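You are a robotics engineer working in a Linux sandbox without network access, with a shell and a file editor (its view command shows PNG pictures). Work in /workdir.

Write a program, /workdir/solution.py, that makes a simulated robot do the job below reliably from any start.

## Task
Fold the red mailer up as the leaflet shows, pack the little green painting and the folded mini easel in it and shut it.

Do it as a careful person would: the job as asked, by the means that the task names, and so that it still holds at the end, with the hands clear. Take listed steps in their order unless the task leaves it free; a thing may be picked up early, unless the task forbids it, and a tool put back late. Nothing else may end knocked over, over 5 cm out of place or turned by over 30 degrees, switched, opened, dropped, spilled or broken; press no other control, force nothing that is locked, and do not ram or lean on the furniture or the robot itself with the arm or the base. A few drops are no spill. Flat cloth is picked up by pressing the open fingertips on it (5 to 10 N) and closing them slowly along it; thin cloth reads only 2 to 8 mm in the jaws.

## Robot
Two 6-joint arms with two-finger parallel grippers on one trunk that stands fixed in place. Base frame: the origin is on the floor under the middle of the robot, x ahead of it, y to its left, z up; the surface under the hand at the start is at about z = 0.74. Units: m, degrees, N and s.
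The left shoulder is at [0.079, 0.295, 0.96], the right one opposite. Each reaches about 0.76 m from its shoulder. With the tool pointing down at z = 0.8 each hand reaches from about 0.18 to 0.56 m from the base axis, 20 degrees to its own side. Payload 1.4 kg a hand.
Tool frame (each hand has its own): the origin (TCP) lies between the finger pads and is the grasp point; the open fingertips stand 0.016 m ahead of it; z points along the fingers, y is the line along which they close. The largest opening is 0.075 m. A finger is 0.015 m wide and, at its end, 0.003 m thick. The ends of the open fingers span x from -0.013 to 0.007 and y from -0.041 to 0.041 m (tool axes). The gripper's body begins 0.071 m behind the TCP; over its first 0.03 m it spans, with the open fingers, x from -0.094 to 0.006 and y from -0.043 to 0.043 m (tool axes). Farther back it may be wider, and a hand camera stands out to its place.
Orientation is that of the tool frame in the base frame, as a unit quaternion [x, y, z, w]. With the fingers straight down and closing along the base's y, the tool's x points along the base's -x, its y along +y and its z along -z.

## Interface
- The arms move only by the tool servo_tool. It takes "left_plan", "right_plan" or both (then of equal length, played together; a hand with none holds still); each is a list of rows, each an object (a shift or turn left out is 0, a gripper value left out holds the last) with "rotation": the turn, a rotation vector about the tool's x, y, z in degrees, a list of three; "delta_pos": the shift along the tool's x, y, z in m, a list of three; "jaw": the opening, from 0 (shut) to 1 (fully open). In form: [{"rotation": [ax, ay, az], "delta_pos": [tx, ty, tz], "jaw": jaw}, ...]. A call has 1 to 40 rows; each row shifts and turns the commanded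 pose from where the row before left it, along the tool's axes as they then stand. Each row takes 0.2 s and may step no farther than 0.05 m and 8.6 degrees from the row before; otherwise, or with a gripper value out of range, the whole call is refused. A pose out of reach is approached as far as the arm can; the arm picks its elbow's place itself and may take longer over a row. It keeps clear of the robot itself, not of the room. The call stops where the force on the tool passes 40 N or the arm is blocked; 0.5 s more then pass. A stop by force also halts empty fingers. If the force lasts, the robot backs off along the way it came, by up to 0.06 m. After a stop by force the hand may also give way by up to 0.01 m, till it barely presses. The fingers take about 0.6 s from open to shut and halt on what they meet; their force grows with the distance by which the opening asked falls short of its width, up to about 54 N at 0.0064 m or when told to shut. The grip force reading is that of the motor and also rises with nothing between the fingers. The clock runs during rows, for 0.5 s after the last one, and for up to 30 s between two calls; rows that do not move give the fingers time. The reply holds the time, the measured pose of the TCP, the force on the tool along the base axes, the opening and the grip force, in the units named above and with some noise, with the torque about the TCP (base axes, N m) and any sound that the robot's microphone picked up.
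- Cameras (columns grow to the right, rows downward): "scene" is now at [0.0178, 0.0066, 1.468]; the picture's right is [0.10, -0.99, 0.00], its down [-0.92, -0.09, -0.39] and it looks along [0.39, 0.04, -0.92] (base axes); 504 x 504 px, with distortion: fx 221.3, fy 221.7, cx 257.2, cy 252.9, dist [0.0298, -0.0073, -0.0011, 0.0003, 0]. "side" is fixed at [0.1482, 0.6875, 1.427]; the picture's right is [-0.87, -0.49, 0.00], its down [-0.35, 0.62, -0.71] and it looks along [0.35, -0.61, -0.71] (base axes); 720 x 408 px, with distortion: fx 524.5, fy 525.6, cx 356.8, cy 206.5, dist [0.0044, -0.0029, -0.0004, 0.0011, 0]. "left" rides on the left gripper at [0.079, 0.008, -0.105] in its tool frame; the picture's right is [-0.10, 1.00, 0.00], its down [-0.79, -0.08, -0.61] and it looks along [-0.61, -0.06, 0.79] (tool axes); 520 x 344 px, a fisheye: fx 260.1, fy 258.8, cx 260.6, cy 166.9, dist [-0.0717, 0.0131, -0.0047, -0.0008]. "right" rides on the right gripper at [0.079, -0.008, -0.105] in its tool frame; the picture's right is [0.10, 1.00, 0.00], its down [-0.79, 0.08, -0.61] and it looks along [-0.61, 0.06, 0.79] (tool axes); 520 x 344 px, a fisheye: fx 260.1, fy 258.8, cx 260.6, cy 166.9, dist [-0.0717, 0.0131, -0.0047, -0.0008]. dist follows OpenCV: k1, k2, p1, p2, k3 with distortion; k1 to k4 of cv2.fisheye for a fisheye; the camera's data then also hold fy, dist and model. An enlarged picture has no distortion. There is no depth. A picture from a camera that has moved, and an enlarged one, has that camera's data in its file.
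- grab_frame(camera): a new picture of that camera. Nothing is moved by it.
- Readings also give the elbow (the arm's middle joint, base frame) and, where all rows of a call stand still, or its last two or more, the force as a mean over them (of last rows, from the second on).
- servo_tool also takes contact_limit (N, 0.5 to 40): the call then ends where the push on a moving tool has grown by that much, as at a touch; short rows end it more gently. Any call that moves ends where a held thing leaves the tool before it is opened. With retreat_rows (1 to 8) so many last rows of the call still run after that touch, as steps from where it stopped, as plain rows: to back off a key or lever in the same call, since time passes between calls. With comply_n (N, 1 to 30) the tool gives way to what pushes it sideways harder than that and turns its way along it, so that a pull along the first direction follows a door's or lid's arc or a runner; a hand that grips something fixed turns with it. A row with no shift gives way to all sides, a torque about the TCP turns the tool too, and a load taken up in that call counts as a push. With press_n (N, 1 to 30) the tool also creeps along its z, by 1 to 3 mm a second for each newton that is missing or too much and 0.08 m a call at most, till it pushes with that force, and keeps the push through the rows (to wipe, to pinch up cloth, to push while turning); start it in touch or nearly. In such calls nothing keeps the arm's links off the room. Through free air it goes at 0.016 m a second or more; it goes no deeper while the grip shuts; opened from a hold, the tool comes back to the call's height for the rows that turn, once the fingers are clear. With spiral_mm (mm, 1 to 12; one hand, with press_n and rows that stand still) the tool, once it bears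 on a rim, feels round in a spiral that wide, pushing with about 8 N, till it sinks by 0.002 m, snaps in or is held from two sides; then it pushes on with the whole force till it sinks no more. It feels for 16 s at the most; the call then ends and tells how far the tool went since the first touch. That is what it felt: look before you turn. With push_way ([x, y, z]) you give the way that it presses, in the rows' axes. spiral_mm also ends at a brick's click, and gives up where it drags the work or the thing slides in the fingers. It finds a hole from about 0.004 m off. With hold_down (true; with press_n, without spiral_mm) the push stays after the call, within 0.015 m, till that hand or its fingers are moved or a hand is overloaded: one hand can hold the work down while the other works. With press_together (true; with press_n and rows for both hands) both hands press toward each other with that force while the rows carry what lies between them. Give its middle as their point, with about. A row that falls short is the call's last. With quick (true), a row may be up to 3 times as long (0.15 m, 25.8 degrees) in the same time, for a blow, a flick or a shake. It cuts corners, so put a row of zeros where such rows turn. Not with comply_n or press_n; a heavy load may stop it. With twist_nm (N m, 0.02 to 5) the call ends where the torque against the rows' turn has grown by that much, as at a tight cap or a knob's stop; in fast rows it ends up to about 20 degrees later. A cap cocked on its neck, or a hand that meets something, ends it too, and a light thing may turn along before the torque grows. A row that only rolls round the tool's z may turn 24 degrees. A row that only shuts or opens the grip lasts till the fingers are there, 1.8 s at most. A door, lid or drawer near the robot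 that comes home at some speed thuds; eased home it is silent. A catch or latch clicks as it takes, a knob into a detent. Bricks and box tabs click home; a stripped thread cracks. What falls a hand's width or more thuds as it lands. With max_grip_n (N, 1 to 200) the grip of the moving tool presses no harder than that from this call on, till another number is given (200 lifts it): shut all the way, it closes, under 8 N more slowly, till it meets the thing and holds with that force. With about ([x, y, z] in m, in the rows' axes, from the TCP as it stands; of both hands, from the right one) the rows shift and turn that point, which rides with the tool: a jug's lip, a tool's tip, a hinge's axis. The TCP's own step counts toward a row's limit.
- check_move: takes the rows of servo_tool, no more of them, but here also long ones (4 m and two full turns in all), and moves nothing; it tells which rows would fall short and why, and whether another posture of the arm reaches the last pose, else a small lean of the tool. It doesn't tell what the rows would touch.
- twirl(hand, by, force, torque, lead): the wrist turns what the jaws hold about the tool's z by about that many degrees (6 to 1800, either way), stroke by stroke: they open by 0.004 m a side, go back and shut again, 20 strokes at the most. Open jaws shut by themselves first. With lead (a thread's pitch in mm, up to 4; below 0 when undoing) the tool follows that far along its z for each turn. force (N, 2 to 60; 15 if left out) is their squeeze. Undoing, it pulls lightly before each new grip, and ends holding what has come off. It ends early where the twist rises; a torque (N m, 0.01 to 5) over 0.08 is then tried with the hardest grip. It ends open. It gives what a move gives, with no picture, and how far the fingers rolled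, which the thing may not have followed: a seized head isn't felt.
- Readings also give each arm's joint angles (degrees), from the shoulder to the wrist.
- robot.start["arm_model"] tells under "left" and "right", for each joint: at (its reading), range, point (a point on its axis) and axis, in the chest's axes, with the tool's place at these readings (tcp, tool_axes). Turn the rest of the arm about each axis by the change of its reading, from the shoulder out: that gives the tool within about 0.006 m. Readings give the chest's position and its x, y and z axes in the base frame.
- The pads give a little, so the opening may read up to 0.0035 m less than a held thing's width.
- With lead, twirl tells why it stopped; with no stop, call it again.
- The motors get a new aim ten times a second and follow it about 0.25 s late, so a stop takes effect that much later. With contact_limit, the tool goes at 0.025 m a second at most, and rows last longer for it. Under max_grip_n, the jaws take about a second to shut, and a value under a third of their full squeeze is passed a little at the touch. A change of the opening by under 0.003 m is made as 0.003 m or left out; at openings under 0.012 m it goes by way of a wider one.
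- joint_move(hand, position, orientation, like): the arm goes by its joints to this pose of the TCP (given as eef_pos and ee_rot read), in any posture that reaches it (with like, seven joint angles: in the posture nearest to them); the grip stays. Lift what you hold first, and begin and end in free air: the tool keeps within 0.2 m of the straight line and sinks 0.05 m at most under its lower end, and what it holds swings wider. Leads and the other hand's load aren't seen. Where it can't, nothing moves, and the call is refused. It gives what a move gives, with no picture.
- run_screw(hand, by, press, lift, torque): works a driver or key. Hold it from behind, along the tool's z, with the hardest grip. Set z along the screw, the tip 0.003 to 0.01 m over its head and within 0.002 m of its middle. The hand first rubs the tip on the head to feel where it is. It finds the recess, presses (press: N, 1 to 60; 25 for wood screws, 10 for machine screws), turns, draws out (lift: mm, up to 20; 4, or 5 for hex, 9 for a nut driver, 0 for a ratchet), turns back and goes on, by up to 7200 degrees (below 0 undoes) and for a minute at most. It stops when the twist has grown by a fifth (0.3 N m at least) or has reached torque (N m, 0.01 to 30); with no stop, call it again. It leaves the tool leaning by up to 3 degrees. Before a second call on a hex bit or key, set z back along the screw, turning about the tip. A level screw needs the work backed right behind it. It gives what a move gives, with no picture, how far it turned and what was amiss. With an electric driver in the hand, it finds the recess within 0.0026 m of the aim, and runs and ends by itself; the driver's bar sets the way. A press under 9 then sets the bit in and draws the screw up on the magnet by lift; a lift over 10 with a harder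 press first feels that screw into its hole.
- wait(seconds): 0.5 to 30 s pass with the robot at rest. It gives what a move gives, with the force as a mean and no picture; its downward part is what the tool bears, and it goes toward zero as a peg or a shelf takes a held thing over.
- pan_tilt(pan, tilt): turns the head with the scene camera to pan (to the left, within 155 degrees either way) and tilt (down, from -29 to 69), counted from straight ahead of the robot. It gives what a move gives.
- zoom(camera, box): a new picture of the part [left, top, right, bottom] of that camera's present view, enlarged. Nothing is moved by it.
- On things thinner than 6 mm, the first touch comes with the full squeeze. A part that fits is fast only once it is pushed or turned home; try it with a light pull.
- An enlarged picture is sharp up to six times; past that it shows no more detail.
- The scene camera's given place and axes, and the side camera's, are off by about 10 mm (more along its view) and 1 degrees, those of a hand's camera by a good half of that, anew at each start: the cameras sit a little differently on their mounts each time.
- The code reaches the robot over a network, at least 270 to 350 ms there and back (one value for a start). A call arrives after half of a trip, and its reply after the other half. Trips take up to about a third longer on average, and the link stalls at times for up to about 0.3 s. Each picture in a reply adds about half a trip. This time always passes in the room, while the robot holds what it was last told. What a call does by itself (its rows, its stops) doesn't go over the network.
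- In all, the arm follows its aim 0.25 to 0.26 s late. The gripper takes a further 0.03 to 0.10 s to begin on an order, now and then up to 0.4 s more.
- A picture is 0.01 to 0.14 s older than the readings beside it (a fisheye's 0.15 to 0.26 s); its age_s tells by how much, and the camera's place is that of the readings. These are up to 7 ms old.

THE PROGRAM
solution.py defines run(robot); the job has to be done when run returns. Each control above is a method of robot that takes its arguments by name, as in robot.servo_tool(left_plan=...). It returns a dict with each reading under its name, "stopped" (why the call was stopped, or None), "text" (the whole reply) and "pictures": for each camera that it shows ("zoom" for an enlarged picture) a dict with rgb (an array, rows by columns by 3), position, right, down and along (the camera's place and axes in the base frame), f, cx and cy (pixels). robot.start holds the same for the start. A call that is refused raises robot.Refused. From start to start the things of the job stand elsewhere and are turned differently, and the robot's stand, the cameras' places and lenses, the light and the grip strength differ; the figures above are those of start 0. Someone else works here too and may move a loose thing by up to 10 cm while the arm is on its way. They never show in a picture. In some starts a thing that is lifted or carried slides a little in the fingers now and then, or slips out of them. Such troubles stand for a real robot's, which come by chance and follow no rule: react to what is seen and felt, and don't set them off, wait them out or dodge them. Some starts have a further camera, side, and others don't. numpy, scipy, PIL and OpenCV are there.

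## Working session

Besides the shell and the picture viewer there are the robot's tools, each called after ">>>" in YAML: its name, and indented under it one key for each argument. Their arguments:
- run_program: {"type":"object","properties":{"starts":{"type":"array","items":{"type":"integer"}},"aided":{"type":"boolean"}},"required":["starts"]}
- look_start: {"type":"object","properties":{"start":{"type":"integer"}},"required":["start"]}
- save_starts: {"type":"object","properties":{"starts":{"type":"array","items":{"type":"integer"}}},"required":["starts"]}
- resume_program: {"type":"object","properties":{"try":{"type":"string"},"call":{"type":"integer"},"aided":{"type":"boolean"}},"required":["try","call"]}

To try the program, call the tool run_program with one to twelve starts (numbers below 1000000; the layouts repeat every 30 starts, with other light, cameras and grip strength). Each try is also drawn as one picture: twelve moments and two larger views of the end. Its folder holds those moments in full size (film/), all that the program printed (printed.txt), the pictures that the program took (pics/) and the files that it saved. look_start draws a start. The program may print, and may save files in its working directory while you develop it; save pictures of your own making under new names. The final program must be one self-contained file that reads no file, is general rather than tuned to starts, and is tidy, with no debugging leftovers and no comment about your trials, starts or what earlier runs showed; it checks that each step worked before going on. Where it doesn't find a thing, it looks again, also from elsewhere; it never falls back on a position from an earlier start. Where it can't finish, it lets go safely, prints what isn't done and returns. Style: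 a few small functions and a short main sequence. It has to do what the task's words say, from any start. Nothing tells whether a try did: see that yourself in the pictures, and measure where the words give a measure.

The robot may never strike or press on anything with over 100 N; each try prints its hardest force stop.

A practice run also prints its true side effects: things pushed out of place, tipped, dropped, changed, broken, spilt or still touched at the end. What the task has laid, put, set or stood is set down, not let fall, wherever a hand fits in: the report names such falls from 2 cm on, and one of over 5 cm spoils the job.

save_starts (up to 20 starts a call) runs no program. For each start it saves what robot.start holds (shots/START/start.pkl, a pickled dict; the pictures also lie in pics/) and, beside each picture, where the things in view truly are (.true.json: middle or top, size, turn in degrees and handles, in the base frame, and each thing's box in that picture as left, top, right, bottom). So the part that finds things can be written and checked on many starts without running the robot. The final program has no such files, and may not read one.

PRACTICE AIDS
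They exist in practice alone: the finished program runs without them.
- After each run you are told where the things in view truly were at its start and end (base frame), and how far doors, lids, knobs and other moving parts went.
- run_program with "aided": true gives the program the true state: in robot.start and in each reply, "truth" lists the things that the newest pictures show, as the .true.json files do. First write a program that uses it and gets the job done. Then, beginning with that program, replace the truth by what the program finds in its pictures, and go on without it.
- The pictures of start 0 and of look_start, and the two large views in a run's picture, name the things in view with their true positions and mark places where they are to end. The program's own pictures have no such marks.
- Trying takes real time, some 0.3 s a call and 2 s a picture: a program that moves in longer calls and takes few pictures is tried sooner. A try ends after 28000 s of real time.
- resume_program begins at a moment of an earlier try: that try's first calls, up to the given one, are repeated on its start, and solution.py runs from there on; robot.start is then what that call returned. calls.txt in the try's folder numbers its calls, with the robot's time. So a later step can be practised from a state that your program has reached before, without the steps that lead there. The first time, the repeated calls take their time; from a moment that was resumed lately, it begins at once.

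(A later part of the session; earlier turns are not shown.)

```bash
cd /workdir && cat src/j_drag.py src/m_lid.py; sed -n 120,200p src/f_track.py
```

```text
# ---------------------------------------------------------------- making room

REACH, FRONT_REACH = 412, 495    # how far off the mailer may lie: for all work, and for work on its front


def survey_table(rig):
    """See how far from the robot the table begins, and where it stops being free behind the blank."""
    park(rig, *rig.arms)
    grid = level_grid((500, WORK_PLACE[1, 3]), 380, 4)[:, 65:-65]
    rgb = rig.overhead(grid.mean((0, 1)), 380).plan(grid)
    bare = np.linalg.norm(tint(cv2.blur(rgb, (3, 3))) - rig.tints["scene"], axis=-1) < 0.1
    free = cv2.medianBlur(np.uint8(bare | (redness(rgb) > 0.1)), 7).mean(1) > 0.85
    blocked, middle = grid[~free, 0, 0], apply(rig.box, BLANK_MIDDLE)[0]
    rig.near = blocked[blocked < middle - 120].max(initial=rig.near)
    rig.far = blocked[blocked > middle + 120].min(initial=900)


def work_place(rig, farthest):
    """Where the mailer is to lie: within both hands' reach, and as far as can be on the free table."""
    place = WORK_PLACE.copy()
    place[0, 3] = np.clip(max(min(place[0, 3], rig.far - 300), rig.near + 108), 380, farthest)
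    return place


def trail(box, handle, shift, turn):
    """The way to pull a point of the blank for it to trail toward a shift and turn, and what is left."""
    points, middle = [apply(box, handle)], apply(box, BLANK_MIDDLE)
    for _ in range(8):
        lever = np.cross(UP, points[-1] - middle)
        step = shift + np.radians(turn) * lever
        step /= max(1, np.linalg.norm(step) / 18)
        turned = lever @ step / (GYRATION ** 2 + lever @ lever)
        moved = step - turned * lever
        middle, shift, turn = middle + moved, shift - moved, turn - np.degrees(turned)
        points.append(points[-1] + step)
    return points, np.hypot(np.linalg.norm(shift), GYRATION * np.radians(turn))


def plan_drag(rig, shift, turn, weight):
    """The arm and the goals of the best pull within reach."""
    flat = [panel for name, panel in PANELS.items() if folded(rig.angles)[name][2, 2] > cos(15)]
    handles = [BLANK_MIDDLE + CARD * UP + 25 * unit(shift) @ rig.box[:3, :3]]
    handles += [(*(panel.outline.min(0) + panel.outline.max(0)) / 2, CARD) for panel in flat]
    for share, pitch in ((1, 78), (1, 62), (0.5, 78), (0.5, 62)):
        ways = [trail(rig.box, handle, share * shift, share * turn) for handle in handles]
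        for points, _ in sorted(ways, key=lambda way: way[1]):
            push = 3 * unit(points[-1] - points[0]) - weight * UP
            for arm in sorted(rig.arms, key=lambda arm: np.linalg.norm(points[-1] - arm.points[1])):
                goals = [reaching(point, pitch, arm.bearing(point), push=push) for point in points]
                if np.min(points, 0)[0] > rig.near + 30 and arm.reaches(goals[0].raised(70), goals[-1].raised(70), *goals):
                    return arm, goals
    raise Failed("the mailer lies out of reach")


def lies_at(rig, place, slack):
    return np.linalg.norm(np.r_[(place - rig.box)[:2, 3], wrap(yaw_of(place) - yaw_of(rig.box))] / (12, 16, 4)) < slack


def drag_blank(rig, place):
    """Slide the blank to its place under the fingertips: first along, then round."""
    weight, before = 8, np.inf
    for _ in range(20):
        park(rig, *rig.arms)
        look(rig)
        if lies_at(rig, place, 1):
            return
        shift, turn = apply(place, BLANK_MIDDLE) - apply(rig.box, BLANK_MIDDLE), wrap(yaw_of(place) - yaw_of(rig.box))
        left = np.hypot(np.linalg.norm(shift), GYRATION * np.radians(turn))
        weight, before = min(14, weight + 2 * (left > 0.85 * before)), left
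        arm, goals = plan_drag(rig, 1.25 * shift, 1.25 * turn * (np.linalg.norm(shift) < 70), weight)
        rig.fly({arm: goals[0].raised(70)})
        rig.play({arm: [goals[0].raised(6), replace(goals[0], push=-weight * UP)]}, 12)
        rig.play({arm: goals}, 20)
        log(f'{arm.name[0]}{weight}:{left:.0f}', end=' ')
        rig.play({arm: [goals[-1].raised(70)]}, 20)
    raise Failed("the mailer does not slide to where both hands can fold it")


def keep_in_reach(rig, farthest=REACH):
    if not lies_at(rig, work_place(rig, farthest), 2):
        drag_blank(rig, work_place(rig, farthest))
    rise(rig, *rig.arms)


# ---------------------------------------------------------------- shutting the lid

def sideways(at, pitch, yaw=0, **more):
    """Fingers that come in from the side, with the camera under them."""
    return goal(at, (-cos(pitch) * cos(yaw), cos(pitch) * sin(yaw), -sin(pitch)), -UP, **more)


def pinch_lid(rig, arm):
    """Hold the upright lid by its edge, with the wing still flat."""
    g = sideways((66, 57, 105), 30, gap=40)
    rig.travel({arm: g.backed(95)})
    rig.go(arm, g, pace=15)
    rig.go(arm, g.opened(0), rest=2)
    rig.go(arm, g.opened(0).pushing(-8 * UP))
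    require(1 < arm.gap < 5, "the lid is not between the fingers")


def pinch_wing(rig, arm):
    """Fold a wing flat on the lid with one finger, and end pinching both with the other behind."""
    def at(angle, off=1):
        point, inward = outside("right wing", (np.interp(angle, (90, 170), (116, 106)), 169), off, wing=angle)
        gap = min(62, 66 - point[1]) if angle > 90 else 56
        return sideways(point, 26, push=3 * inward * (angle < 130 and off == 1), gap=gap, point=(0, gap / 2 + 1, 0))

    first, pinch = rig.angles[arm.name + " wing"], sideways((61, 54, 105), 22)
    rig.travel({arm: at(first, 18).backed(35)})
    rig.go(arm, at(first, 18), *map(at, np.arange(150, first - 15, -15)[::-1]), pinch, pinch.pushing(-10 * UP), rest=2)
    require(3 < arm.gap < 9, f"the {arm.name} wing is not folded onto the lid")
    rig.angles[arm.name + " wing"] = 172


def let_go_lid(rig, arm):
    rig.grip(arm, 20)
    rig.go(arm, rig.aim(arm).raised(0), sideways((66, 30, 107), 24, gap=FULL_GAP), pace=12)
    rig.go(arm, sideways((150, 30, 140), 30, gap=FULL_GAP), pace=20)
    rig.angles[arm.name + " wing"] = min(rig.angles[arm.name + " wing"], 103)
    look(rig)


def hold_top(rig, arm):
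    """Bear on the top of a side wall, clear of the lid's way."""
    g = goal((81, -12, 62), (-sin(50), 0, -cos(50)))
    rig.travel({arm: g.backed(40).raised(30)})
    rig.go(arm, g.raised(10), g, pace=8)
    rig.press(arm, g, 18)


def let_go_top(rig, arm):
    rig.go(arm, rig.aim(arm).raised(4), rig.aim(arm).raised(4).backed(40), pace=8)


def guide(rig, arm, *goals):
    """Go through the goals one by one, making up for how far the fingers trailed at the last."""
    lead = np.zeros(3)
    for g in goals:
        rig.go(arm, g.shifted(lead), pace=8)
        lead = np.clip(lead - 0.8 * (rig.tip(arm) - g.at), -15, 15)


def lid_hand(at, lean, gap, finger, push, pitch=45):
    R = spin(U * lean)
    return goal(at, R @ (-cos(pitch), 0, -sin(pitch)), R @ -UP, push, gap, (6, finger * gap / 2, 0))


def by_flap(flap, force, off=0):
    """A finger behind the flap. The hand lies flat, since its wrist then gives least to a sideways push."""
    point, inward = outside("flap", (-15, 263), off, flap=flap)
    return lid_hand(point, np.interp(flap, (20, 116), (5, -14)), 58, 1, force * inward, 25)


def by_both(lid):
    """One finger on the lid, and the other keeping the flap bent in."""
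    low, in_flap = outside("flap", (-15, 259), lid=lid, flap=116)
    high, in_lid = outside("lid", (-15, np.interp(lid, (5, 60), (200, 185))), lid=lid)
    span = high - low
    g = lid_hand(high, np.degrees(np.arctan2(span[2], span[1])), np.linalg.norm(span), -1, 5 * in_flap + 3 * in_lid,
                 np.interp(lid, (0, 55), (25, 45)))
    return replace(g, contact=(6, 0, 0))


def by_lid(lid, force):
    point, inward = outside("lid", (-15, 185), lid=lid)
    return lid_hand(point, 3, 62, -1, force * inward)


def fold_flap(rig, arm):
    """Bend the tuck flap in past square, and end with one finger on it and the other behind the lid."""
    look(rig, {"flap": rig.angles["flap"]})
    rest = max(rig.angles["flap"], 0)
    first = by_flap(rest / 3, 0, 20)
    rig.travel({arm: first.shifted(130 * U)})
    rig.go(arm, first, pace=30)
    rig.go(arm, *[by_flap(a, np.interp(a, (60, 116), (9, 6)) * ramp(a, rest - 1, 1.8 * rest + 10))
                  for a in np.linspace(rest / 3, 116, 10)], pace=5)
    guide(rig, arm, by_both(0), by_both(0))
    require(np.linalg.norm(rig.tip(arm) - by_both(0).at) < 14, "the tuck flap does not bend")
    confirm(rig, {"flap": 112})


def tuck(rig, arm):
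    """Bring the lid down with the flap bent in behind the front wall, and press it home."""
    other = rig.other(arm)
    rig.angles.update(lid=90, flap=90)
    guide(rig, arm, *map(by_both, (5, 17, 30, 42, 52, 60, 66, 70)))
    rig.go(arm, by_lid(71, 6), pace=6)
    let_go_top(rig, other)
    rig.go(arm, by_lid(90, 15), pace=6)
    rise(rig, arm)
    rise(rig, other)


def open_lid(rig, arm):
    """Stand a lid that has sprung halfway open upright again."""
    def at(lid, u=45):
        return goal(on("lid", (u, 231, 38), back=90, lid=lid), (-cos(35), 0, -sin(35)))

    first = min(rig.angles["lid"], 55) + 8
    hold_top(rig, rig.other(arm))
    rig.travel({arm: at(first, 130)})
    rig.go(arm, *map(at, np.linspace(first, -12, 8)), rest=2)
    rig.go(arm, at(15), at(15, 130), pace=20)
    rise(rig, *rig.arms)
    look(rig, {"lid": 0})
    require(rig.angles["lid"] < 12, "the lid does not open again")


def press_lid(rig, arm):
    rig.travel({arm: by_lid(70, 0).raised(40)})
    rig.go(arm, by_lid(70, 0), by_lid(90, 20), pace=6)
    rise(rig, arm)


def fold_lid(rig):
    """Fold the wings and the tuck flap in, and bring the lid down."""
    left, right = rig.left, rig.right
    if rig.angles["lid"] > 12:
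        open_lid(rig, right)
    straighten_tray(rig, right)
    if rig.angles["left wing"] < 45:
        pinch_lid(rig, left)
        pinch_wing(rig, right)
        let_go_lid(rig, left)
        pinch_wing(rig, left)
        let_go_lid(rig, right)
    else:
        hold_top(rig, right)
        pinch_wing(rig, left)
        let_go_top(rig, right)
        rise(rig, right)
        rig.angles.update(lid=3, flap=52)
    fold_flap(rig, right)
    let_go_lid(rig, left)
    hold_top(rig, left)
    tuck(rig, right)


def check_shut(rig):
    """Look from above that nothing sticks out, and from the side that the lid stays down."""
    confirm(rig, {"flap": 90, "left wing": 90, "right wing": 90})
    rig.travel({rig.right: sideways((200, 0, 110), 40, gap=FULL_GAP)})
    rig.go(rig.right, rig.aim(rig.right), rest=2)
    rig.angles["lid"] = scan_crease(rig.hand_view(rig.right), rig.box, rig.angles, "lid")
    log('lid', rig.angles["lid"])
    require(rig.angles["lid"] > 87, "the lid does not stay shut")


def shut_lid(rig):
    rise(rig, *rig.arms)
    look(rig)
    if rig.angles["lid"] > 70:
        press_lid(rig, rig.right)
    else:
        fold_lid(rig)
    check_shut(rig)
                            np.zeros(6), loss="cauchy", f_scale=reach / 4)
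        view.pose = view.pose @ nudge(fit.x)


def fit_mailer(view, box, angles, reaches, slack):
    """Refine the box's pose, and the angles that have a slack (in degrees)."""
    start = box, dict(angles)

    def state(x):
        turned = {name: start[1][name] + change for name, change in zip(slack, x[3:])}
        return start[0] @ planar(*x[:3]), {**start[1], **turned}

    x, spread = np.zeros(3 + len(slack)), np.r_[60, 60, 30, list(slack.values())]
    for reach in reaches:
        misses = find_edges(view, panel_poses(*state(x)), reach)[0]

        def residuals(x):
            miss = misses(panel_poses(*state(x)))
            return np.r_[miss / np.hypot(reach / 3, miss), x / spread]

        x = least_squares(residuals, x, method="lm", ftol=1e-3).x
    return state(x)


def mailer_evidence(rgb):
    """1 where it is red, -1 where it is not, and nearly 0 where a dark hand may hide it."""
    return np.where(redness(rgb) > 0.27, 1, np.where(rgb[..., 1] > 90, -1, -0.1)).astype(np.float32)


def scan_crease(view, box, angles, name):
    """The angle of one crease at which the mailer's outline fits best; in doubt, the given one."""
    evidence = mailer_evidence(view.rgb)

    def merit(angle):
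        mask = np.zeros(evidence.shape, np.uint8)
        for corners in panel_corners(box, {**angles, name: angle}):
            cv2.fillPoly(mask, [np.int32(view.pixels(corners) * 16)], 1, shift=4)
        return evidence[mask > 0].sum() - 3 * abs(angle - angles[name])

    tried = angles[name] + np.arange(-120, 61, 4)
    return max(tried[(tried > -4) & (tried < 125)], key=merit)


def measure_mailer(view, box, angles, loose):
    """The share of the rim that is borne out, the pose and the angles, with the loose creases anywhere."""
    box = fit_mailer(view, box, angles, (14, 7), {})[0]
    for name in loose:
        angles = {**angles, name: scan_crease(view, box, angles, name)}
    slack = {name: 8 for name in CREASES if name in loose or angles[name] > 5}
    box, angles = fit_mailer(view, box, angles, (6, 3, 2), slack)
    found, sought = support(view, box, angles)
    return found / max(sought, 1), box, angles


def best_match(evidence, grid, shape, yaws, rim=0):
    """The score, place and yaw at which polygons, given by shape(yaw), cover the most evidence.

    With a rim (mm), evidence that close around them counts against the place."""
    step, best = grid[1, 0, 0] - grid[0, 0, 0], (-np.inf,)
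    for yaw in yaws:
        polygons = [p[:, 1::-1] / step for p in shape(yaw)]
        half = int(max(np.abs(p).max() for p in polygons) + rim / step) + 2
        mask = np.zeros((2 * half + 1,) * 2, np.float32)
        for p in polygons:
            cv2.fillPoly(mask, [np.int32((p + half) * 16)], 1, shift=4)
        around = cv2.dilate(mask, cv2.getStructuringElement(cv2.MORPH_ELLIPSE, (2 * int(rim / step) + 1,) * 2)) - mask
        score = cv2.filter2D(evidence, -1, (mask - around / 2) / mask.sum(), borderType=cv2.BORDER_CONSTANT)
        if score.max() > best[0]:
            best = score.max(), grid[np.unravel_index(score.argmax(), score.shape)], yaw
    return best


def search_mailer(view, near, angles, yaws):
    """A rough pose for the mailer, from where the picture is red."""
    grid = level_grid(near, 520, 4)

    def shadows(yaw):
        return [view.shadow(corners) - near[:2] for corners in panel_corners(planar(*near[:2], yaw, TABLE), angles)]

    score, place, yaw = best_match(mailer_evidence(view.plan(grid)), grid, shadows, yaws)
    return planar(*place[:2], yaw, TABLE), score
```

```bash
cd /workdir && cat dev/h2.py dev/r.py mk2 sv tmp/g.py tmp/f.py tmp/k.py; cat tmp/t.py; wc -l dev/sim.py
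```

```text
import sys,os
FALLBACK=True
_look=look
def look(rig,expected=()):
    tag=sys._getframe(1).f_code.co_name;tag=sys._getframe(2).f_code.co_name if tag=='confirm' else tag
    z=rig.robot.zoom;got=[]
    class P:
        def zoom(s,**k): got.append(z(**k));return got[-1]
    before=rig.box,dict(rig.angles);rob,rig.robot=rig.robot,P();err=None
    try: _look(rig,expected)
    except Failed as e: err=e
    rig.robot=rob;rig.cams={'scene':rig.head}
    rig.looks=getattr(rig,'looks',0)+1;A={};B=None;E=''
    if got[-1].get('truth'):
        B,A,tilt=true_state(rig,got[-1])
        if tag=='calibrate_arms' or not hasattr(rig,'W0'): rig.W0=inverse(rig.correction)@rig.box@inverse(B)
        rig.W=rig.correction@rig.W0
        if tilt is not None:
            B=rig.W@B;D=inverse(B)@rig.box
            if np.abs(D[:2,3]).max()>2.5 or abs(yaw_of(D))>1.6 or tilt>1: E+=' ERR %.0f %.0f y%.0f t%d'%(*D[:2,3],yaw_of(D),tilt)
            if FALLBACK and np.abs(D[:2,3]).max()>5 and tag!='drag_blank': rig.box=B;E+=' FALLBACK'
        E+=''.join(' %s:%.0f/%.0f'%(short(n),rig.angles[n],A[n]) for n in A if abs(A[n]-rig.angles[n])>(3 if n in('front','back') else 12))
    pickle.dump((tag,[g['pictures']['zoom'] for g in got],rig.correction,before,dict(expected),(rig.box,dict(rig.angles)),(B,A)),open('look_%02d.pkl'%rig.looks,'wb'))
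    D=inverse(before[0])@rig.box
    if tag not in('drag_blank','calibrate_arms'): print('#%d'%rig.looks,tag,'%.0f %.0f y%.0f'%(*D[:2,3],yaw_of(D)),'*'*(len(got)>1),' '.join('%s=%.0f'%(short(n),a) for n,a in rig.angles.items() if abs(a-before[1][n])>5),E,'| g %.0f %.0f f %.0f %.0f'%(rig.right.gap,rig.left.gap,FMAX.pop('r',0),FMAX.pop('l',0)))
    if err: raise err
def note(rig,tag,cam=None,**k):
    hs=' '.join('%s%s f%s g%.1f'%(a.name[0].upper(),(rig.tip(a)-rig.aim(a).at).round().astype(int),(rig.box[:3,:3].T@a.force*[a.side,1,1]).round().astype(int),a.gap) for a in rig.arms)
    for c in (cam or '-').split(): r=zoom_at(rig,c,**k) if c=='scene' else rig.robot.wait(seconds=.5) if c=='-' else rig.robot.grab_frame(camera=c)
    A=true_state(rig,r)[1] if r.get('truth') else {}
    print('  ',tag,' '.join('%s=%.0f'%(short(n),A[n]) for n in CREASES if n in A and abs(A[n]-SEEN.get(n,0))>(.9 if n in("front","back") else 3) and not SEEN.update({n:A[n]})),'|',re.sub(r'\[ +','[',re.sub(' +',' ',hs)))
def _saving(f):
    def g(rig,*a):
        try: save(rig,f.__name__)
        except Exception as e: print('save',e)
        return f(rig,*a)
    return g
for _n in ('put_aside','fold_tray','crease_wall','fold_first_side','fold_second_side','pack_goods','shut_lid','tuck'): globals()[_n]=_saving(globals()[_n])
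import builtins
def print(*a,**k):
    with open('log.txt','a') as f: builtins.print(*a,**k,file=f)
    if a and str(a[0]).startswith(('Trying','Not done','FAILED','The hands')): builtins.print(*a,**k)
def resumed(robot):
    rig=load(robot);t=robot.start['t']
    tag=[l.split()[1] for f in sorted(glob.glob('/workdir/runs/*/saved.txt')) for l in open(f) if abs(float(l.split()[-1])-t)<.25][-1]
    return rig,tag
def traced(rig,cam=None,arm=None):
    go=rig.go
    def g(a,*k,**kw):
        go(a,*k,**kw)
        if arm in(None,a): note(rig,'.',cam)
    rig.go=g
#!/bin/sh
cd /workdir; cat src/*.py dev/harness.py "$@" > solution.py; python3 -c "exec(open('solution.py').read())"
#!/bin/sh
d=$(ls -d /workdir/runs/${1}* | tail -1); echo $d; cat $d/saved.txt | while read a n t; do echo -n "$n:$(grep " $t s wait" $d/calls.txt | cut -d' ' -f1) "; done; echo
import sys
exec(open('dev/sim.py').read())
def look(rig,e=()): true_look(rig)
def keep_in_reach(rig,*a): rise(rig,*rig.arms)
def mk(seed=0,err=0,my=1.,verbose=True,box=(395,10,-91),**ang):
    A={n:ang.get(short(n),0.) for n in CREASES}
    s=Sim(box,A,seed,err,my,items=False,verbose=verbose);rig=Rig(s);look(rig);park(rig,*rig.arms);rise(rig,*rig.arms);return s,rig
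def trace(rig):
    p=rig.play
    def g(*a,**k): p(*a,**k);note(rig,sys._getframe(2).f_code.co_name)
    rig.play=g
def do(rig,f,*a):
    try: f(rig,*a)
    except Failed as e: print('FAILED',e)
    note(rig,'== '+f.__name__)
def fine(s,rig,n=4):
    p=rig.send
    def g(paths):
        for i in range(0,len(list(paths.values())[0]),n):
            r=p({a:q[i:i+n] for a,q in paths.items()})
            for a in paths:
                if rig.other(a).goal.push.any(): s.note(str(rig.tip(a).round()))
        return r
    rig.send=g
if __name__=='__main__' and len(sys.argv)>1: exec(sys.argv[1])
import sys
exec(open('dev/sim.py').read())
def look(rig,e=()): true_look(rig)
def check_shut(rig): pass
def mk(seed=0,err=0,my=1.,verbose=True,box=(395,10,-91),**ang):
    A={n:90. for n in CREASES if n.split()[-1] not in('lid','flap','wing')};A.update({k.replace('_',' '):v for k,v in ang.items()})
    s=Sim(box,A,seed,err,my,items=False,verbose=verbose);rig=Rig(s);look(rig);park(rig,*rig.arms);rise(rig,*rig.arms);return s,rig
def trace(rig):
    p=rig.play
    def g(*a,**k): p(*a,**k);note(rig,sys._getframe(2).f_code.co_name+'*')
    rig.play=g
if __name__=='__main__' and len(sys.argv)>1: exec(sys.argv[1])
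exec(open('dev/v.py').read())
exec(open('dev/kin.py').read())
require=lambda *a:0;ELBOW,ARMS=42,15
log=note=look=lambda *a,**k:0
scan_crease=Rig.hand_view=lambda *a:90
def confirm(rig,e,*a): rig.angles.update(e)
def keep_in_reach(rig,*a): rise(rig,*rig.arms)
ALL=lambda L,R:[(crease_ear,a,e) for a in (R,L) for e in (1,-1)]+[(curl_side,L),(curl_side,R),(crease_wall,R,1),(crease_wall,R,-1),(crease_wall,R,1),(crease_wall,R,-1),(fold_first_side,),(fold_first_side,),(fold_second_side,),(fold_second_side,),(fold_lid,),(fold_lid,),(shut_lid,),(shut_lid,),(let_go,)]
def check(box,seq=ALL,below=0):
    s=Sim();rig=Rig(s);s.attach(rig);L,R=rig.left,rig.right;rig.box=planar(*box,740)
    park(rig,L,R);rise(rig,L,R)
    for f,*a in seq(L,R):
        s.step=f.__name__+(str(a[1]) if len(a)==2 and type(a[1])==int else '')
        try: f(rig,*a)
        except Failed as e: print(s.step,e);s.attach(rig)
    return s.report(below)
if len(sys.argv)>1:
    for b in eval(sys.argv[1]): print(b,check(b))
_seat=seat_side
def seat_side(rig,arm):
    if not getattr(rig,'forced',0):
        for i in range(2 if arm is rig.right else 1):
            try: os.mkdir('/workdir/tmp/force_%s%d'%(arm.name,i))
            except OSError: continue
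            rig.forced=1;rig.grip(arm,12);rig.go(arm, side_grip(14, 24), side_grip(75, 24), pace=15);raise Failed('forced '+arm.name)
    _seat(rig,arm)
146 dev/sim.py
```

```bash
cd /workdir && cat dev/sim.py dev/kin.py; ./sv 104_start83; ls runs/031*
```

```text
"""Own rough physics model with the robot's interface."""
import re, mujoco, pickle, numpy as np, cv2, copy, collections
from scipy.spatial import ConvexHull
import glob
for f in sorted(glob.glob('/workdir/src/*.py'))+['/workdir/dev/harness.py']: exec(compile(open(f).read(),f,'exec'))
np.set_printoptions(precision=1,suppress=True,linewidth=200)
def S(a): return ' '.join('%.6g'%x for x in np.ravel(a))
LIMIT={'front':172,'back':172,'lid':120,'flap':175,'ear':172,'wing':175,'outer':95,'top':100,'inner':125}
LEN={'front':170,'back':170,'lid':155,'flap':145,'ear':54,'wing':101,'outer':113,'top':107,'inner':107}
def finger_parts():
    sec=lambda z,t,x0:[(x,y,z) for x in (x0,6) for y in (0,t)]
    L=[(16,.8,-4.5),(15,1.8,-6),(-14,6.5,-35),(-33,14,-54),(-46,21,-76),(-52,22,-94),(-68,22,-94)]
    return [np.array(sum((sec(*L[i]) for i in ii),[]),float) for ii in ((0,1,2),(2,3),(3,4),(4,5,6))]
class Sim:
    class Refused(Exception): pass
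    def __init__(s,box=(380,0,-90),angles={},seed=0,err=0.,my=1.0,mu=.9,items=True,verbose=True,soft=1.):
        rng=np.random.default_rng(seed);s.verbose=verbose
        st=pickle.load(open('/workdir/shots/14/start.pkl','rb'));s.st=st
        s.arms={h:Arm(h,st) for h in ('left','right')};s.meshes={}
        def mesh(name,V,attr,col):
            V=np.array(V,float);s.meshes[name]=(V,ConvexHull(V).simplices,col);return f'<geom name="{name}" type="mesh" mesh="{name}" {attr}/>'
        def cyl(a,b,r):
            R=axes(np.subtract(b,a),[.3,.5,.1]);t=np.arange(0,360,36);c=np.c_[cos(t),sin(t),0*t]@R.T*r;return np.vstack([c+a,c+b])
        def cub(lo,hi): return [(x,y,z) for x in (lo[0],hi[0]) for y in (lo[1],hi[1]) for z in (lo[2],hi[2])]
        X='';act='';eq=''
        for h,a in s.arms.items():
            bit=2 if h=='left' else 4;c=f'contype="{bit}" conaffinity="{9+6-bit}" priority="1" friction="{mu}" mass="0.02"'
            H=h[0].upper();off=rng.normal(size=3)*err*[1,1,.5]
            X+=f'<body pos="{S(off/1000)}" gravcomp="1">'
            for i in range(6):
                k=np.degrees(STIFFNESS[i])/1000
                X+=f'<body gravcomp="1"><inertial pos="{S(a.points[i]/1000)}" mass=".2" diaginertia="1e-3 1e-3 1e-3"/><joint name="{h}{i}" pos="{S(a.points[i]/1000)}" axis="{S(a.axes[i])}" damping="{k*.06}" armature="{k*.0005}" frictionloss="{k*np.radians(FRICTION_LAG[i]+.04)*rng.uniform(1-.2*err,1+.2*err)}"/>'
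                act+=f'<position joint="{h}{i}" kp="{k*(1-.1*(err>0))*(soft if i>2 else 1)}"/>'
                if i in (1,2,3,4): X+=mesh(f'{H}.link{i}',cyl(a.points[i],a.points[i+1],32),c,(200,200,200) if i<3 else (80,80,80))
            T=a.tool;q=Rotation.from_matrix(T[:3,:3]).as_quat()[[3,0,1,2]]
            X+=f'<body name="{h}" gravcomp="1" pos="{S(T[:3,3]/1000)}" quat="{S(q)}">'
            g=(90,90,90);y=8*-a.side
            X+=mesh(H+'.plate',cub((-94,-40,-90),(6,40,-68)),c,g)+mesh(H+'.motor',cyl((-44,0,-90),(-44,0,-195),29),c,g)+mesh(H+'.stalk',cub((-20,-7,-128),(80,7,-114)),c,g)+mesh(H+'.cam',cub((72,y-14,-132),(104,y+14,-100)),c,g)
            for k,n in ((1,'a'),(-1,'b')):
                X+=f'<body gravcomp="1"><joint name="{h}{n}" type="slide" axis="0 {k} 0" range="0 .0375" damping="400" armature="5"/>'+''.join(mesh(f'{H}.{n}{i}',V*[1,k,1],c,(60,70,110) if k>0 else (70,70,70)) for i,V in enumerate(finger_parts()))+'</body>'
            act+=f'<position joint="{h}a" kp="34000" forcerange="-108 108"/>';eq+=f'<joint joint1="{h}a" joint2="{h}b" solref=".004 1" solimp=".99 .999 .001"/>'
            X+='</body>'*8
        def panel(n):
            p=PANELS[n];o=p.outline.copy()
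            if n=='base': o=o*[87/88.2,1]
            x=mesh(n,np.vstack([np.c_[o,np.full(len(o),z)] for z in (.05,CARD-.05)]),'contype="8" conaffinity="9" density="160" friction=".4"',(215,70,60))
            if p.parent:
                x=f'<body name="{n}"><joint name="{n}" pos="{S(np.r_[p.pivot,CARD/2]/1000)}" axis="{p.outward[1]} {-p.outward[0]} 0" range="0 {LIMIT[n.split()[-1]]}" damping="{LEN[n.split()[-1]]*3e-5}" armature="2e-5" stiffness="1" solreflimit=".004 1"/>'+x
            return x+''.join(panel(c) for c in PANELS if PANELS[c].parent==n)+'</body>'
        X+=f'<body name="base" pos="{box[0]/1000} {box[1]/1000} .74" euler="0 0 {box[2]}"><freejoint name="box"/>'+panel('base')
        for side,k in (('right',1),('left',-1)): eq+=f'<connect name="{side}" body1="{side} inner" body2="base" anchor="{k*.213} 0 .0014" active="false" solref=".01 1"/>'
        if items:
            for n,sz,p in (('painting',(26,37.5,8.5),(.33,-.33)),('easel',(24,45,9),(.5,-.33))):
                X+=f'<body name="{n}" pos="{S(p)} {.74+sz[2]/1000}"><freejoint/>'+mesh(n,cub(-np.array(sz),sz),'contype="8" conaffinity="9" mass=".025" friction=".5"',(150,190,60))+'</body>'
        xml=f'''<mujoco><option timestep=".002" integrator="implicitfast" cone="elliptic" impratio="10" noslip_iterations="3"><flag multiccd="enable"/></option><default><geom solref=".004 1" solimp=".99 .999 .001"/></default>
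        <asset>{''.join(f'<mesh name="{n}" vertex="{S(v[0]/1000)}"/>' for n,v in s.meshes.items())}</asset>
        <worldbody><geom name="table" type="plane" size="1 1 1" pos="0 0 .74" friction=".4"/>{X}</worldbody><actuator>{act}</actuator><equality>{eq}</equality></mujoco>'''
        s.m=m=mujoco.MjModel.from_xml_string(xml);s.d=d=mujoco.MjData(m)
        i=m.joint('box').dofadr[0];m.dof_armature[i:i+6]=[.1]*3+[3e-4]*3;mujoco.mj_setConst(m,d)
        for side,k in (('right',1),('left',-1)): m.eq(side).data[3:6]=[k*.0814,0,.0014]
        s.jid=np.array([m.joint(n).id for n in CREASES]);s.qa=m.jnt_qposadr[s.jid]
        s.My=np.array([LEN[n.split()[-1]]*(1.15 if ' ' in n else 2.) for n in CREASES])*1e-3*my;s.rest=np.array([angles.get(n,0.) for n in CREASES],float);d.qpos[s.qa]=np.radians(s.rest)
        s.cmd={h:a.chain(a.zero)[0] for h,a in s.arms.items()};s.qc={h:a.zero.copy() for h,a in s.arms.items()};s.jaw={h:1. for h in s.arms}
        for i,h in enumerate(s.arms):
            d.ctrl[7*i+6]=.0375
            for n in 'ab': d.joint(h+n).qpos=.0375
        s.touch={};s.frames=[];s.sounds=[];s.creases();mujoco.mj_forward(m,d);s.start=dict(st,**s.reply())
    def creases(s):
        th=np.degrees(s.d.qpos[s.qa]);r=np.maximum(s.rest,(th-11.5)/1.72)
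        s.rest=r=np.minimum(r,(th+6.9)/(1-.6*.77))
        s.m.jnt_stiffness[s.jid]=s.My/np.radians(11.5+.77*r);s.m.qpos_spring[s.qa]=np.radians(r)
    def body(s,n): b=s.d.body(n);return pose(b.xmat.reshape(3,3),b.xpos*1000)
    def angles(s): return dict(zip(CREASES,np.degrees(s.d.qpos[s.qa])))
    def advance(s,T,target=None):
        d,m=s.d,s.m;a=d.ctrl.copy();n=int(round(T/.01));f=np.zeros(6)
        for i in range(n):
            if target is not None: d.ctrl[:]=a+(target-a)*(i+1)/n
            s.creases();mujoco.mj_step(m,d,5)
            if i%5==4:
                acc=collections.defaultdict(float)
                for j,(g1,g2) in enumerate(d.contact.geom):
                    if m.geom_priority[g1] or m.geom_priority[g2]:
                        mujoco.mj_contactForce(m,d,j,f);acc['|'.join(sorted([m.geom(g1).name,m.geom(g2).name]))]+=np.linalg.norm(f[:3])
                for k,v in acc.items(): s.touch[k]=max(s.touch.get(k,0),v)
                for side,k in (('right',1),('left',-1)):
                    e=m.eq(side).id
                    if not d.eq_active[e] and np.linalg.norm(apply(inverse(s.body('base'))@s.body(side+' inner'),[k*213,0,1.4])-[k*81.4,0,1.4])<2: d.eq_active[e]=1;s.sounds.append('click')
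    def reply(s):
        r={'t':s.d.time,'stopped':None,'text':' '.join(s.sounds)};s.sounds=[]
        for h,a in s.arms.items():
            q=a.zero+np.degrees([s.d.joint(f'{h}{i}').qpos[0] for i in range(6)]);T,A,P=a.chain(q)
            J=np.vstack([np.cross(A,T[:3,3]-P).T/1000,A.T]);i=7*(h=='right')
            r.update({h+'_eef_pos':T[:3,3]/1000,h+'_ee_rot':Rotation.from_matrix(T[:3,:3]).as_quat(),h+'_joint angles':np.insert(q,2,0),h+'_finger_gap':2*s.d.joint(h+'a').qpos[0],h+'_force':-np.linalg.lstsq(J.T,s.d.actuator_force[i:i+6],rcond=1e-3)[0][:3],h+'_moment':-np.linalg.lstsq(J.T,s.d.actuator_force[i:i+6],rcond=1e-3)[0][3:]})
        return r
    def wait(s,seconds): s.advance(seconds);return s.reply()
    def joint_move(s,hand,position,orientation,like=None):
        s.cmd[hand]=pose(Rotation.from_quat(orientation).as_matrix(),np.array(position)*1000);return s.wait(.3)
    def gap(s):
        t=np.linspace(0,1,9)[:,None];r=np.repeat([62,62,50,50],9);B=[]
        for h,a in s.arms.items():
            P=a.chain(s.qc[h])[2];B.append(np.vstack([P[i]*(1-t)+P[i+1]*t for i in (1,2,3,4)]))
        return (np.linalg.norm(B[0][:,None]-B[1][None],axis=2)-r[:,None]-r[None]).min()
    def servo_tool(s,left_plan=None,right_plan=None,max_grip_n=None):
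        plans={h:p for h,p in (('left',left_plan),('right',right_plan)) if p}
        for k in range(max(map(len,plans.values()))):
            c=s.d.ctrl.copy()
            for h,p in plans.items():
                r=dict({'delta_pos':[0,0,0],'rotation':[0,0,0]},**p[k]);a=s.arms[h];i=7*(h=='right');only='rotation' not in p[k]
                if max_grip_n: s.m.actuator_forcerange[i+6]=np.array([-2,2])*min(54,max_grip_n)
                assert np.linalg.norm(r['delta_pos'])<=.05 and np.linalg.norm(r['rotation'])<=8.6,r
                s.cmd[h]=s.cmd[h]@pose(spin(r['rotation']),np.array(r['delta_pos'])*1000);s.qc[h],ok=a.solve(s.cmd[h],s.qc[h])
                mg=np.minimum(s.qc[h]-a.limits[0],a.limits[1]-s.qc[h])
                if mg.min()<6: key=f'!{h}J{mg.argmin()+1}';s.touch[key]=max(s.touch.get(key,0),6-mg.min())
                c[i:i+6]=np.radians(s.qc[h]-a.zero);c[i+6]=r['jaw']*.0375-.003*(r['jaw']==0)
            g=s.gap()
            if g<10: s.touch['!arms']=max(s.touch.get('!arms',0),10-g)
            s.advance(.8 if only else .2,c)
        s.advance(.3);return s.reply()
    def state(s):
        B=s.body('base');sh=lambda n:''.join(w[0] for w in n.split()) if ' ' in n else n
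        return 'box %.0f %.0f %.0f y%.0f t%.0f '%(*B[:2,3],B[2,3]-740,np.degrees(np.arctan2(B[1,0],B[0,0])),np.degrees(np.arccos(min(1,B[2,2]))))+' '.join('%s=%.0f'%(sh(n),a) for n,a in s.angles().items() if abs(a)>2)
    def note(s,tag,draw=True):
        if s.verbose: print(f'{tag}: {s.state()} ::',' '.join('%s=%.0f'%(k.replace(' ','_'),v) for k,v in sorted(s.touch.items()) if v>.3 and not re.search(getattr(s,'quiet','^$'),k)))
        s.touch={}
        if draw and s.verbose: s.frames.append((tag,s.d.xpos.copy(),s.d.xmat.copy()))
    def draw(s,fr,eye,at,W=440,H=340,f=900):
        tag,xp,xm=fr;R=axes(np.subtract(at,eye),np.cross(np.subtract(at,eye),UP));C=inverse(pose(R,eye))
        img=np.full((H,W,3),(150,185,155),'u1');Z=np.zeros((H,W))
        for n,(V,F,col) in s.meshes.items():
            b=s.m.geom(n).bodyid[0];P=apply(C@pose(xm[b].reshape(3,3),xp[b]*1000),V)
            if n[2:] in('link1','link2') or P[:,2].min()<30: continue
            uv=P[:,:2]/P[:,2:]*f+[W/2,H/2]
            for t in F:
                lo=np.maximum(uv[t].min(0).astype(int),0);hi=np.minimum(uv[t].max(0).astype(int)+2,[W,H])
                if (hi<=lo).any(): continue
                N=unit(np.cross(P[t[1]]-P[t[0]],P[t[2]]-P[t[0]]));dd=N@P[t[0]]
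                if abs(dd)<1: continue
                mk=np.zeros((hi-lo)[::-1],'u1');cv2.fillConvexPoly(mk,((uv[t]-lo)*16).astype('i4'),1,shift=4)
                yy,xx=np.mgrid[lo[1]:hi[1],lo[0]:hi[0]];iz=np.minimum(((xx-W/2)/f*N[0]+(yy-H/2)/f*N[1]+N[2])/dd,1/P[t,2].min())
                z=Z[lo[1]:hi[1],lo[0]:hi[0]];k=(mk>0)&(iz>z);z[k]=iz[k]
                img[lo[1]:hi[1],lo[0]:hi[0]][k]=np.clip(np.array(col)*(.7+.45*np.sign(dd)*(N@unit([.5,.7,.5])))*(1+.08*(len(n)%3-1)),0,255)
        cv2.putText(img,tag,(4,14),0,.5,(0,0,0));return img
    def film(s,pick=None,eye=(-450,-250,420),at=(0,0,40),cols=4,W=380,H=290,f=620):
        fr=s.frames if pick is None else [s.frames[i] for i in pick] if not isinstance(pick,slice) else s.frames[pick]
        c=fr[0][1][s.m.body('base').id]*1000;im=[s.draw(x,c+eye,c+at,W,H,f) for x in fr];im+=[im[0]*0]*(-len(im)%cols)
        cv2.imwrite('/workdir/tmp/a.png',np.vstack([np.hstack(im[i:i+cols]) for i in range(0,len(im),cols)])[...,::-1])
class Sim:
    """kinematics only: records margins of the commanded path"""
    class Refused(Exception): pass
    def __init__(s):
        s.start=pickle.load(open('/workdir/shots/14/start.pkl','rb'));s.M={};s.step=''
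    def attach(s,rig):
        s.rig=rig;s.cmd={a.name:a.command for a in rig.arms};s.q={a.name:a.solve(a.command,a.aimed)[0] for a in rig.arms}
    def put(s,k,v,at=None):
        k=s.step,k
        if v<s.M.get(k,(1e9,))[0]: s.M[k]=v,at
    def reply(s):
        r={'stopped':None,'text':''}
        for a in s.rig.arms:
            q=a.aimed-a.offsets;T=a.chain(q)[0];h=a.name
            r.update({h+'_eef_pos':T[:3,3]/1000,h+'_ee_rot':Rotation.from_matrix(T[:3,:3]).as_quat(),h+'_joint angles':np.insert(q,2,0),h+'_finger_gap':a.goal.gap/1000,h+'_force':np.zeros(3),h+'_moment':np.zeros(3)})
        return r
    def wait(s,**k): return s.reply()
    joint_move=wait
    def servo_tool(s,left_plan=None,right_plan=None,**k):
        t=np.linspace(0,1,9)[:,None];r=np.repeat([62,62,50,50],9);P=dict(left=left_plan,right=right_plan);at=None
        for i in range(len(left_plan or right_plan)):
            for a in s.rig.arms:
                h=a.name
                if not P[h] or 'rotation' not in P[h][i]: continue
                w=P[h][i];s.cmd[h]=s.cmd[h]@pose(spin(w['rotation']),np.array(w['delta_pos'])*1000);q0=s.q[h];q=s.q[h]=a.solve(s.cmd[h],s.q[h])[0]
                at=tuple(int(x) for x in apply(inverse(s.rig.box)@s.cmd[h],TIP));m=np.abs(q-a.limits).min(0)
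                s.put(h[0]+'J%d'%(JOINTS[m.argmin()]+1),m.min()-4,at);s.put(h[0]+'elbow',q[2]-ELBOW,at)
                s.put(h[0]+'stand',np.linalg.norm(((s.cmd[h]@a.mount)[[0,2],3]-STAND_EDGE).clip(0))-75,at)
                s.put(h[0]+'row',min(8.3-np.linalg.norm(w['rotation']),49-1000*np.linalg.norm(w['delta_pos']),25-np.abs(q-q0).max()),at)
            Q=[np.vstack([p[i]*(1-t)+p[i+1]*t for i in (1,2,3,4)]) for p in [a.chain(s.q[a.name])[2] for a in s.rig.arms]]
            s.put('arms',(np.linalg.norm(Q[0][:,None]-Q[1][None],axis=2)-r[:,None]-r[None]).min()-ARMS,at)
        return s.reply()
    def report(s,below=0): return ' '.join('%s.%s=%.0f%s'%(*k,v[0],str(v[1]).replace(' ','')) for k,v in s.M.items() if v[0]<below)
ELBOW,ARMS=37,5
/workdir/runs/104_start83
put_aside:47 put_aside:62 fold_tray:230 crease_wall:317 crease_wall:331 fold_first_side:345 fold_second_side:397 pack_goods:445 shut_lid:492 tuck:530 
calls.txt
film
film.png
log.pkl
pics
printed.txt
solution.py
```

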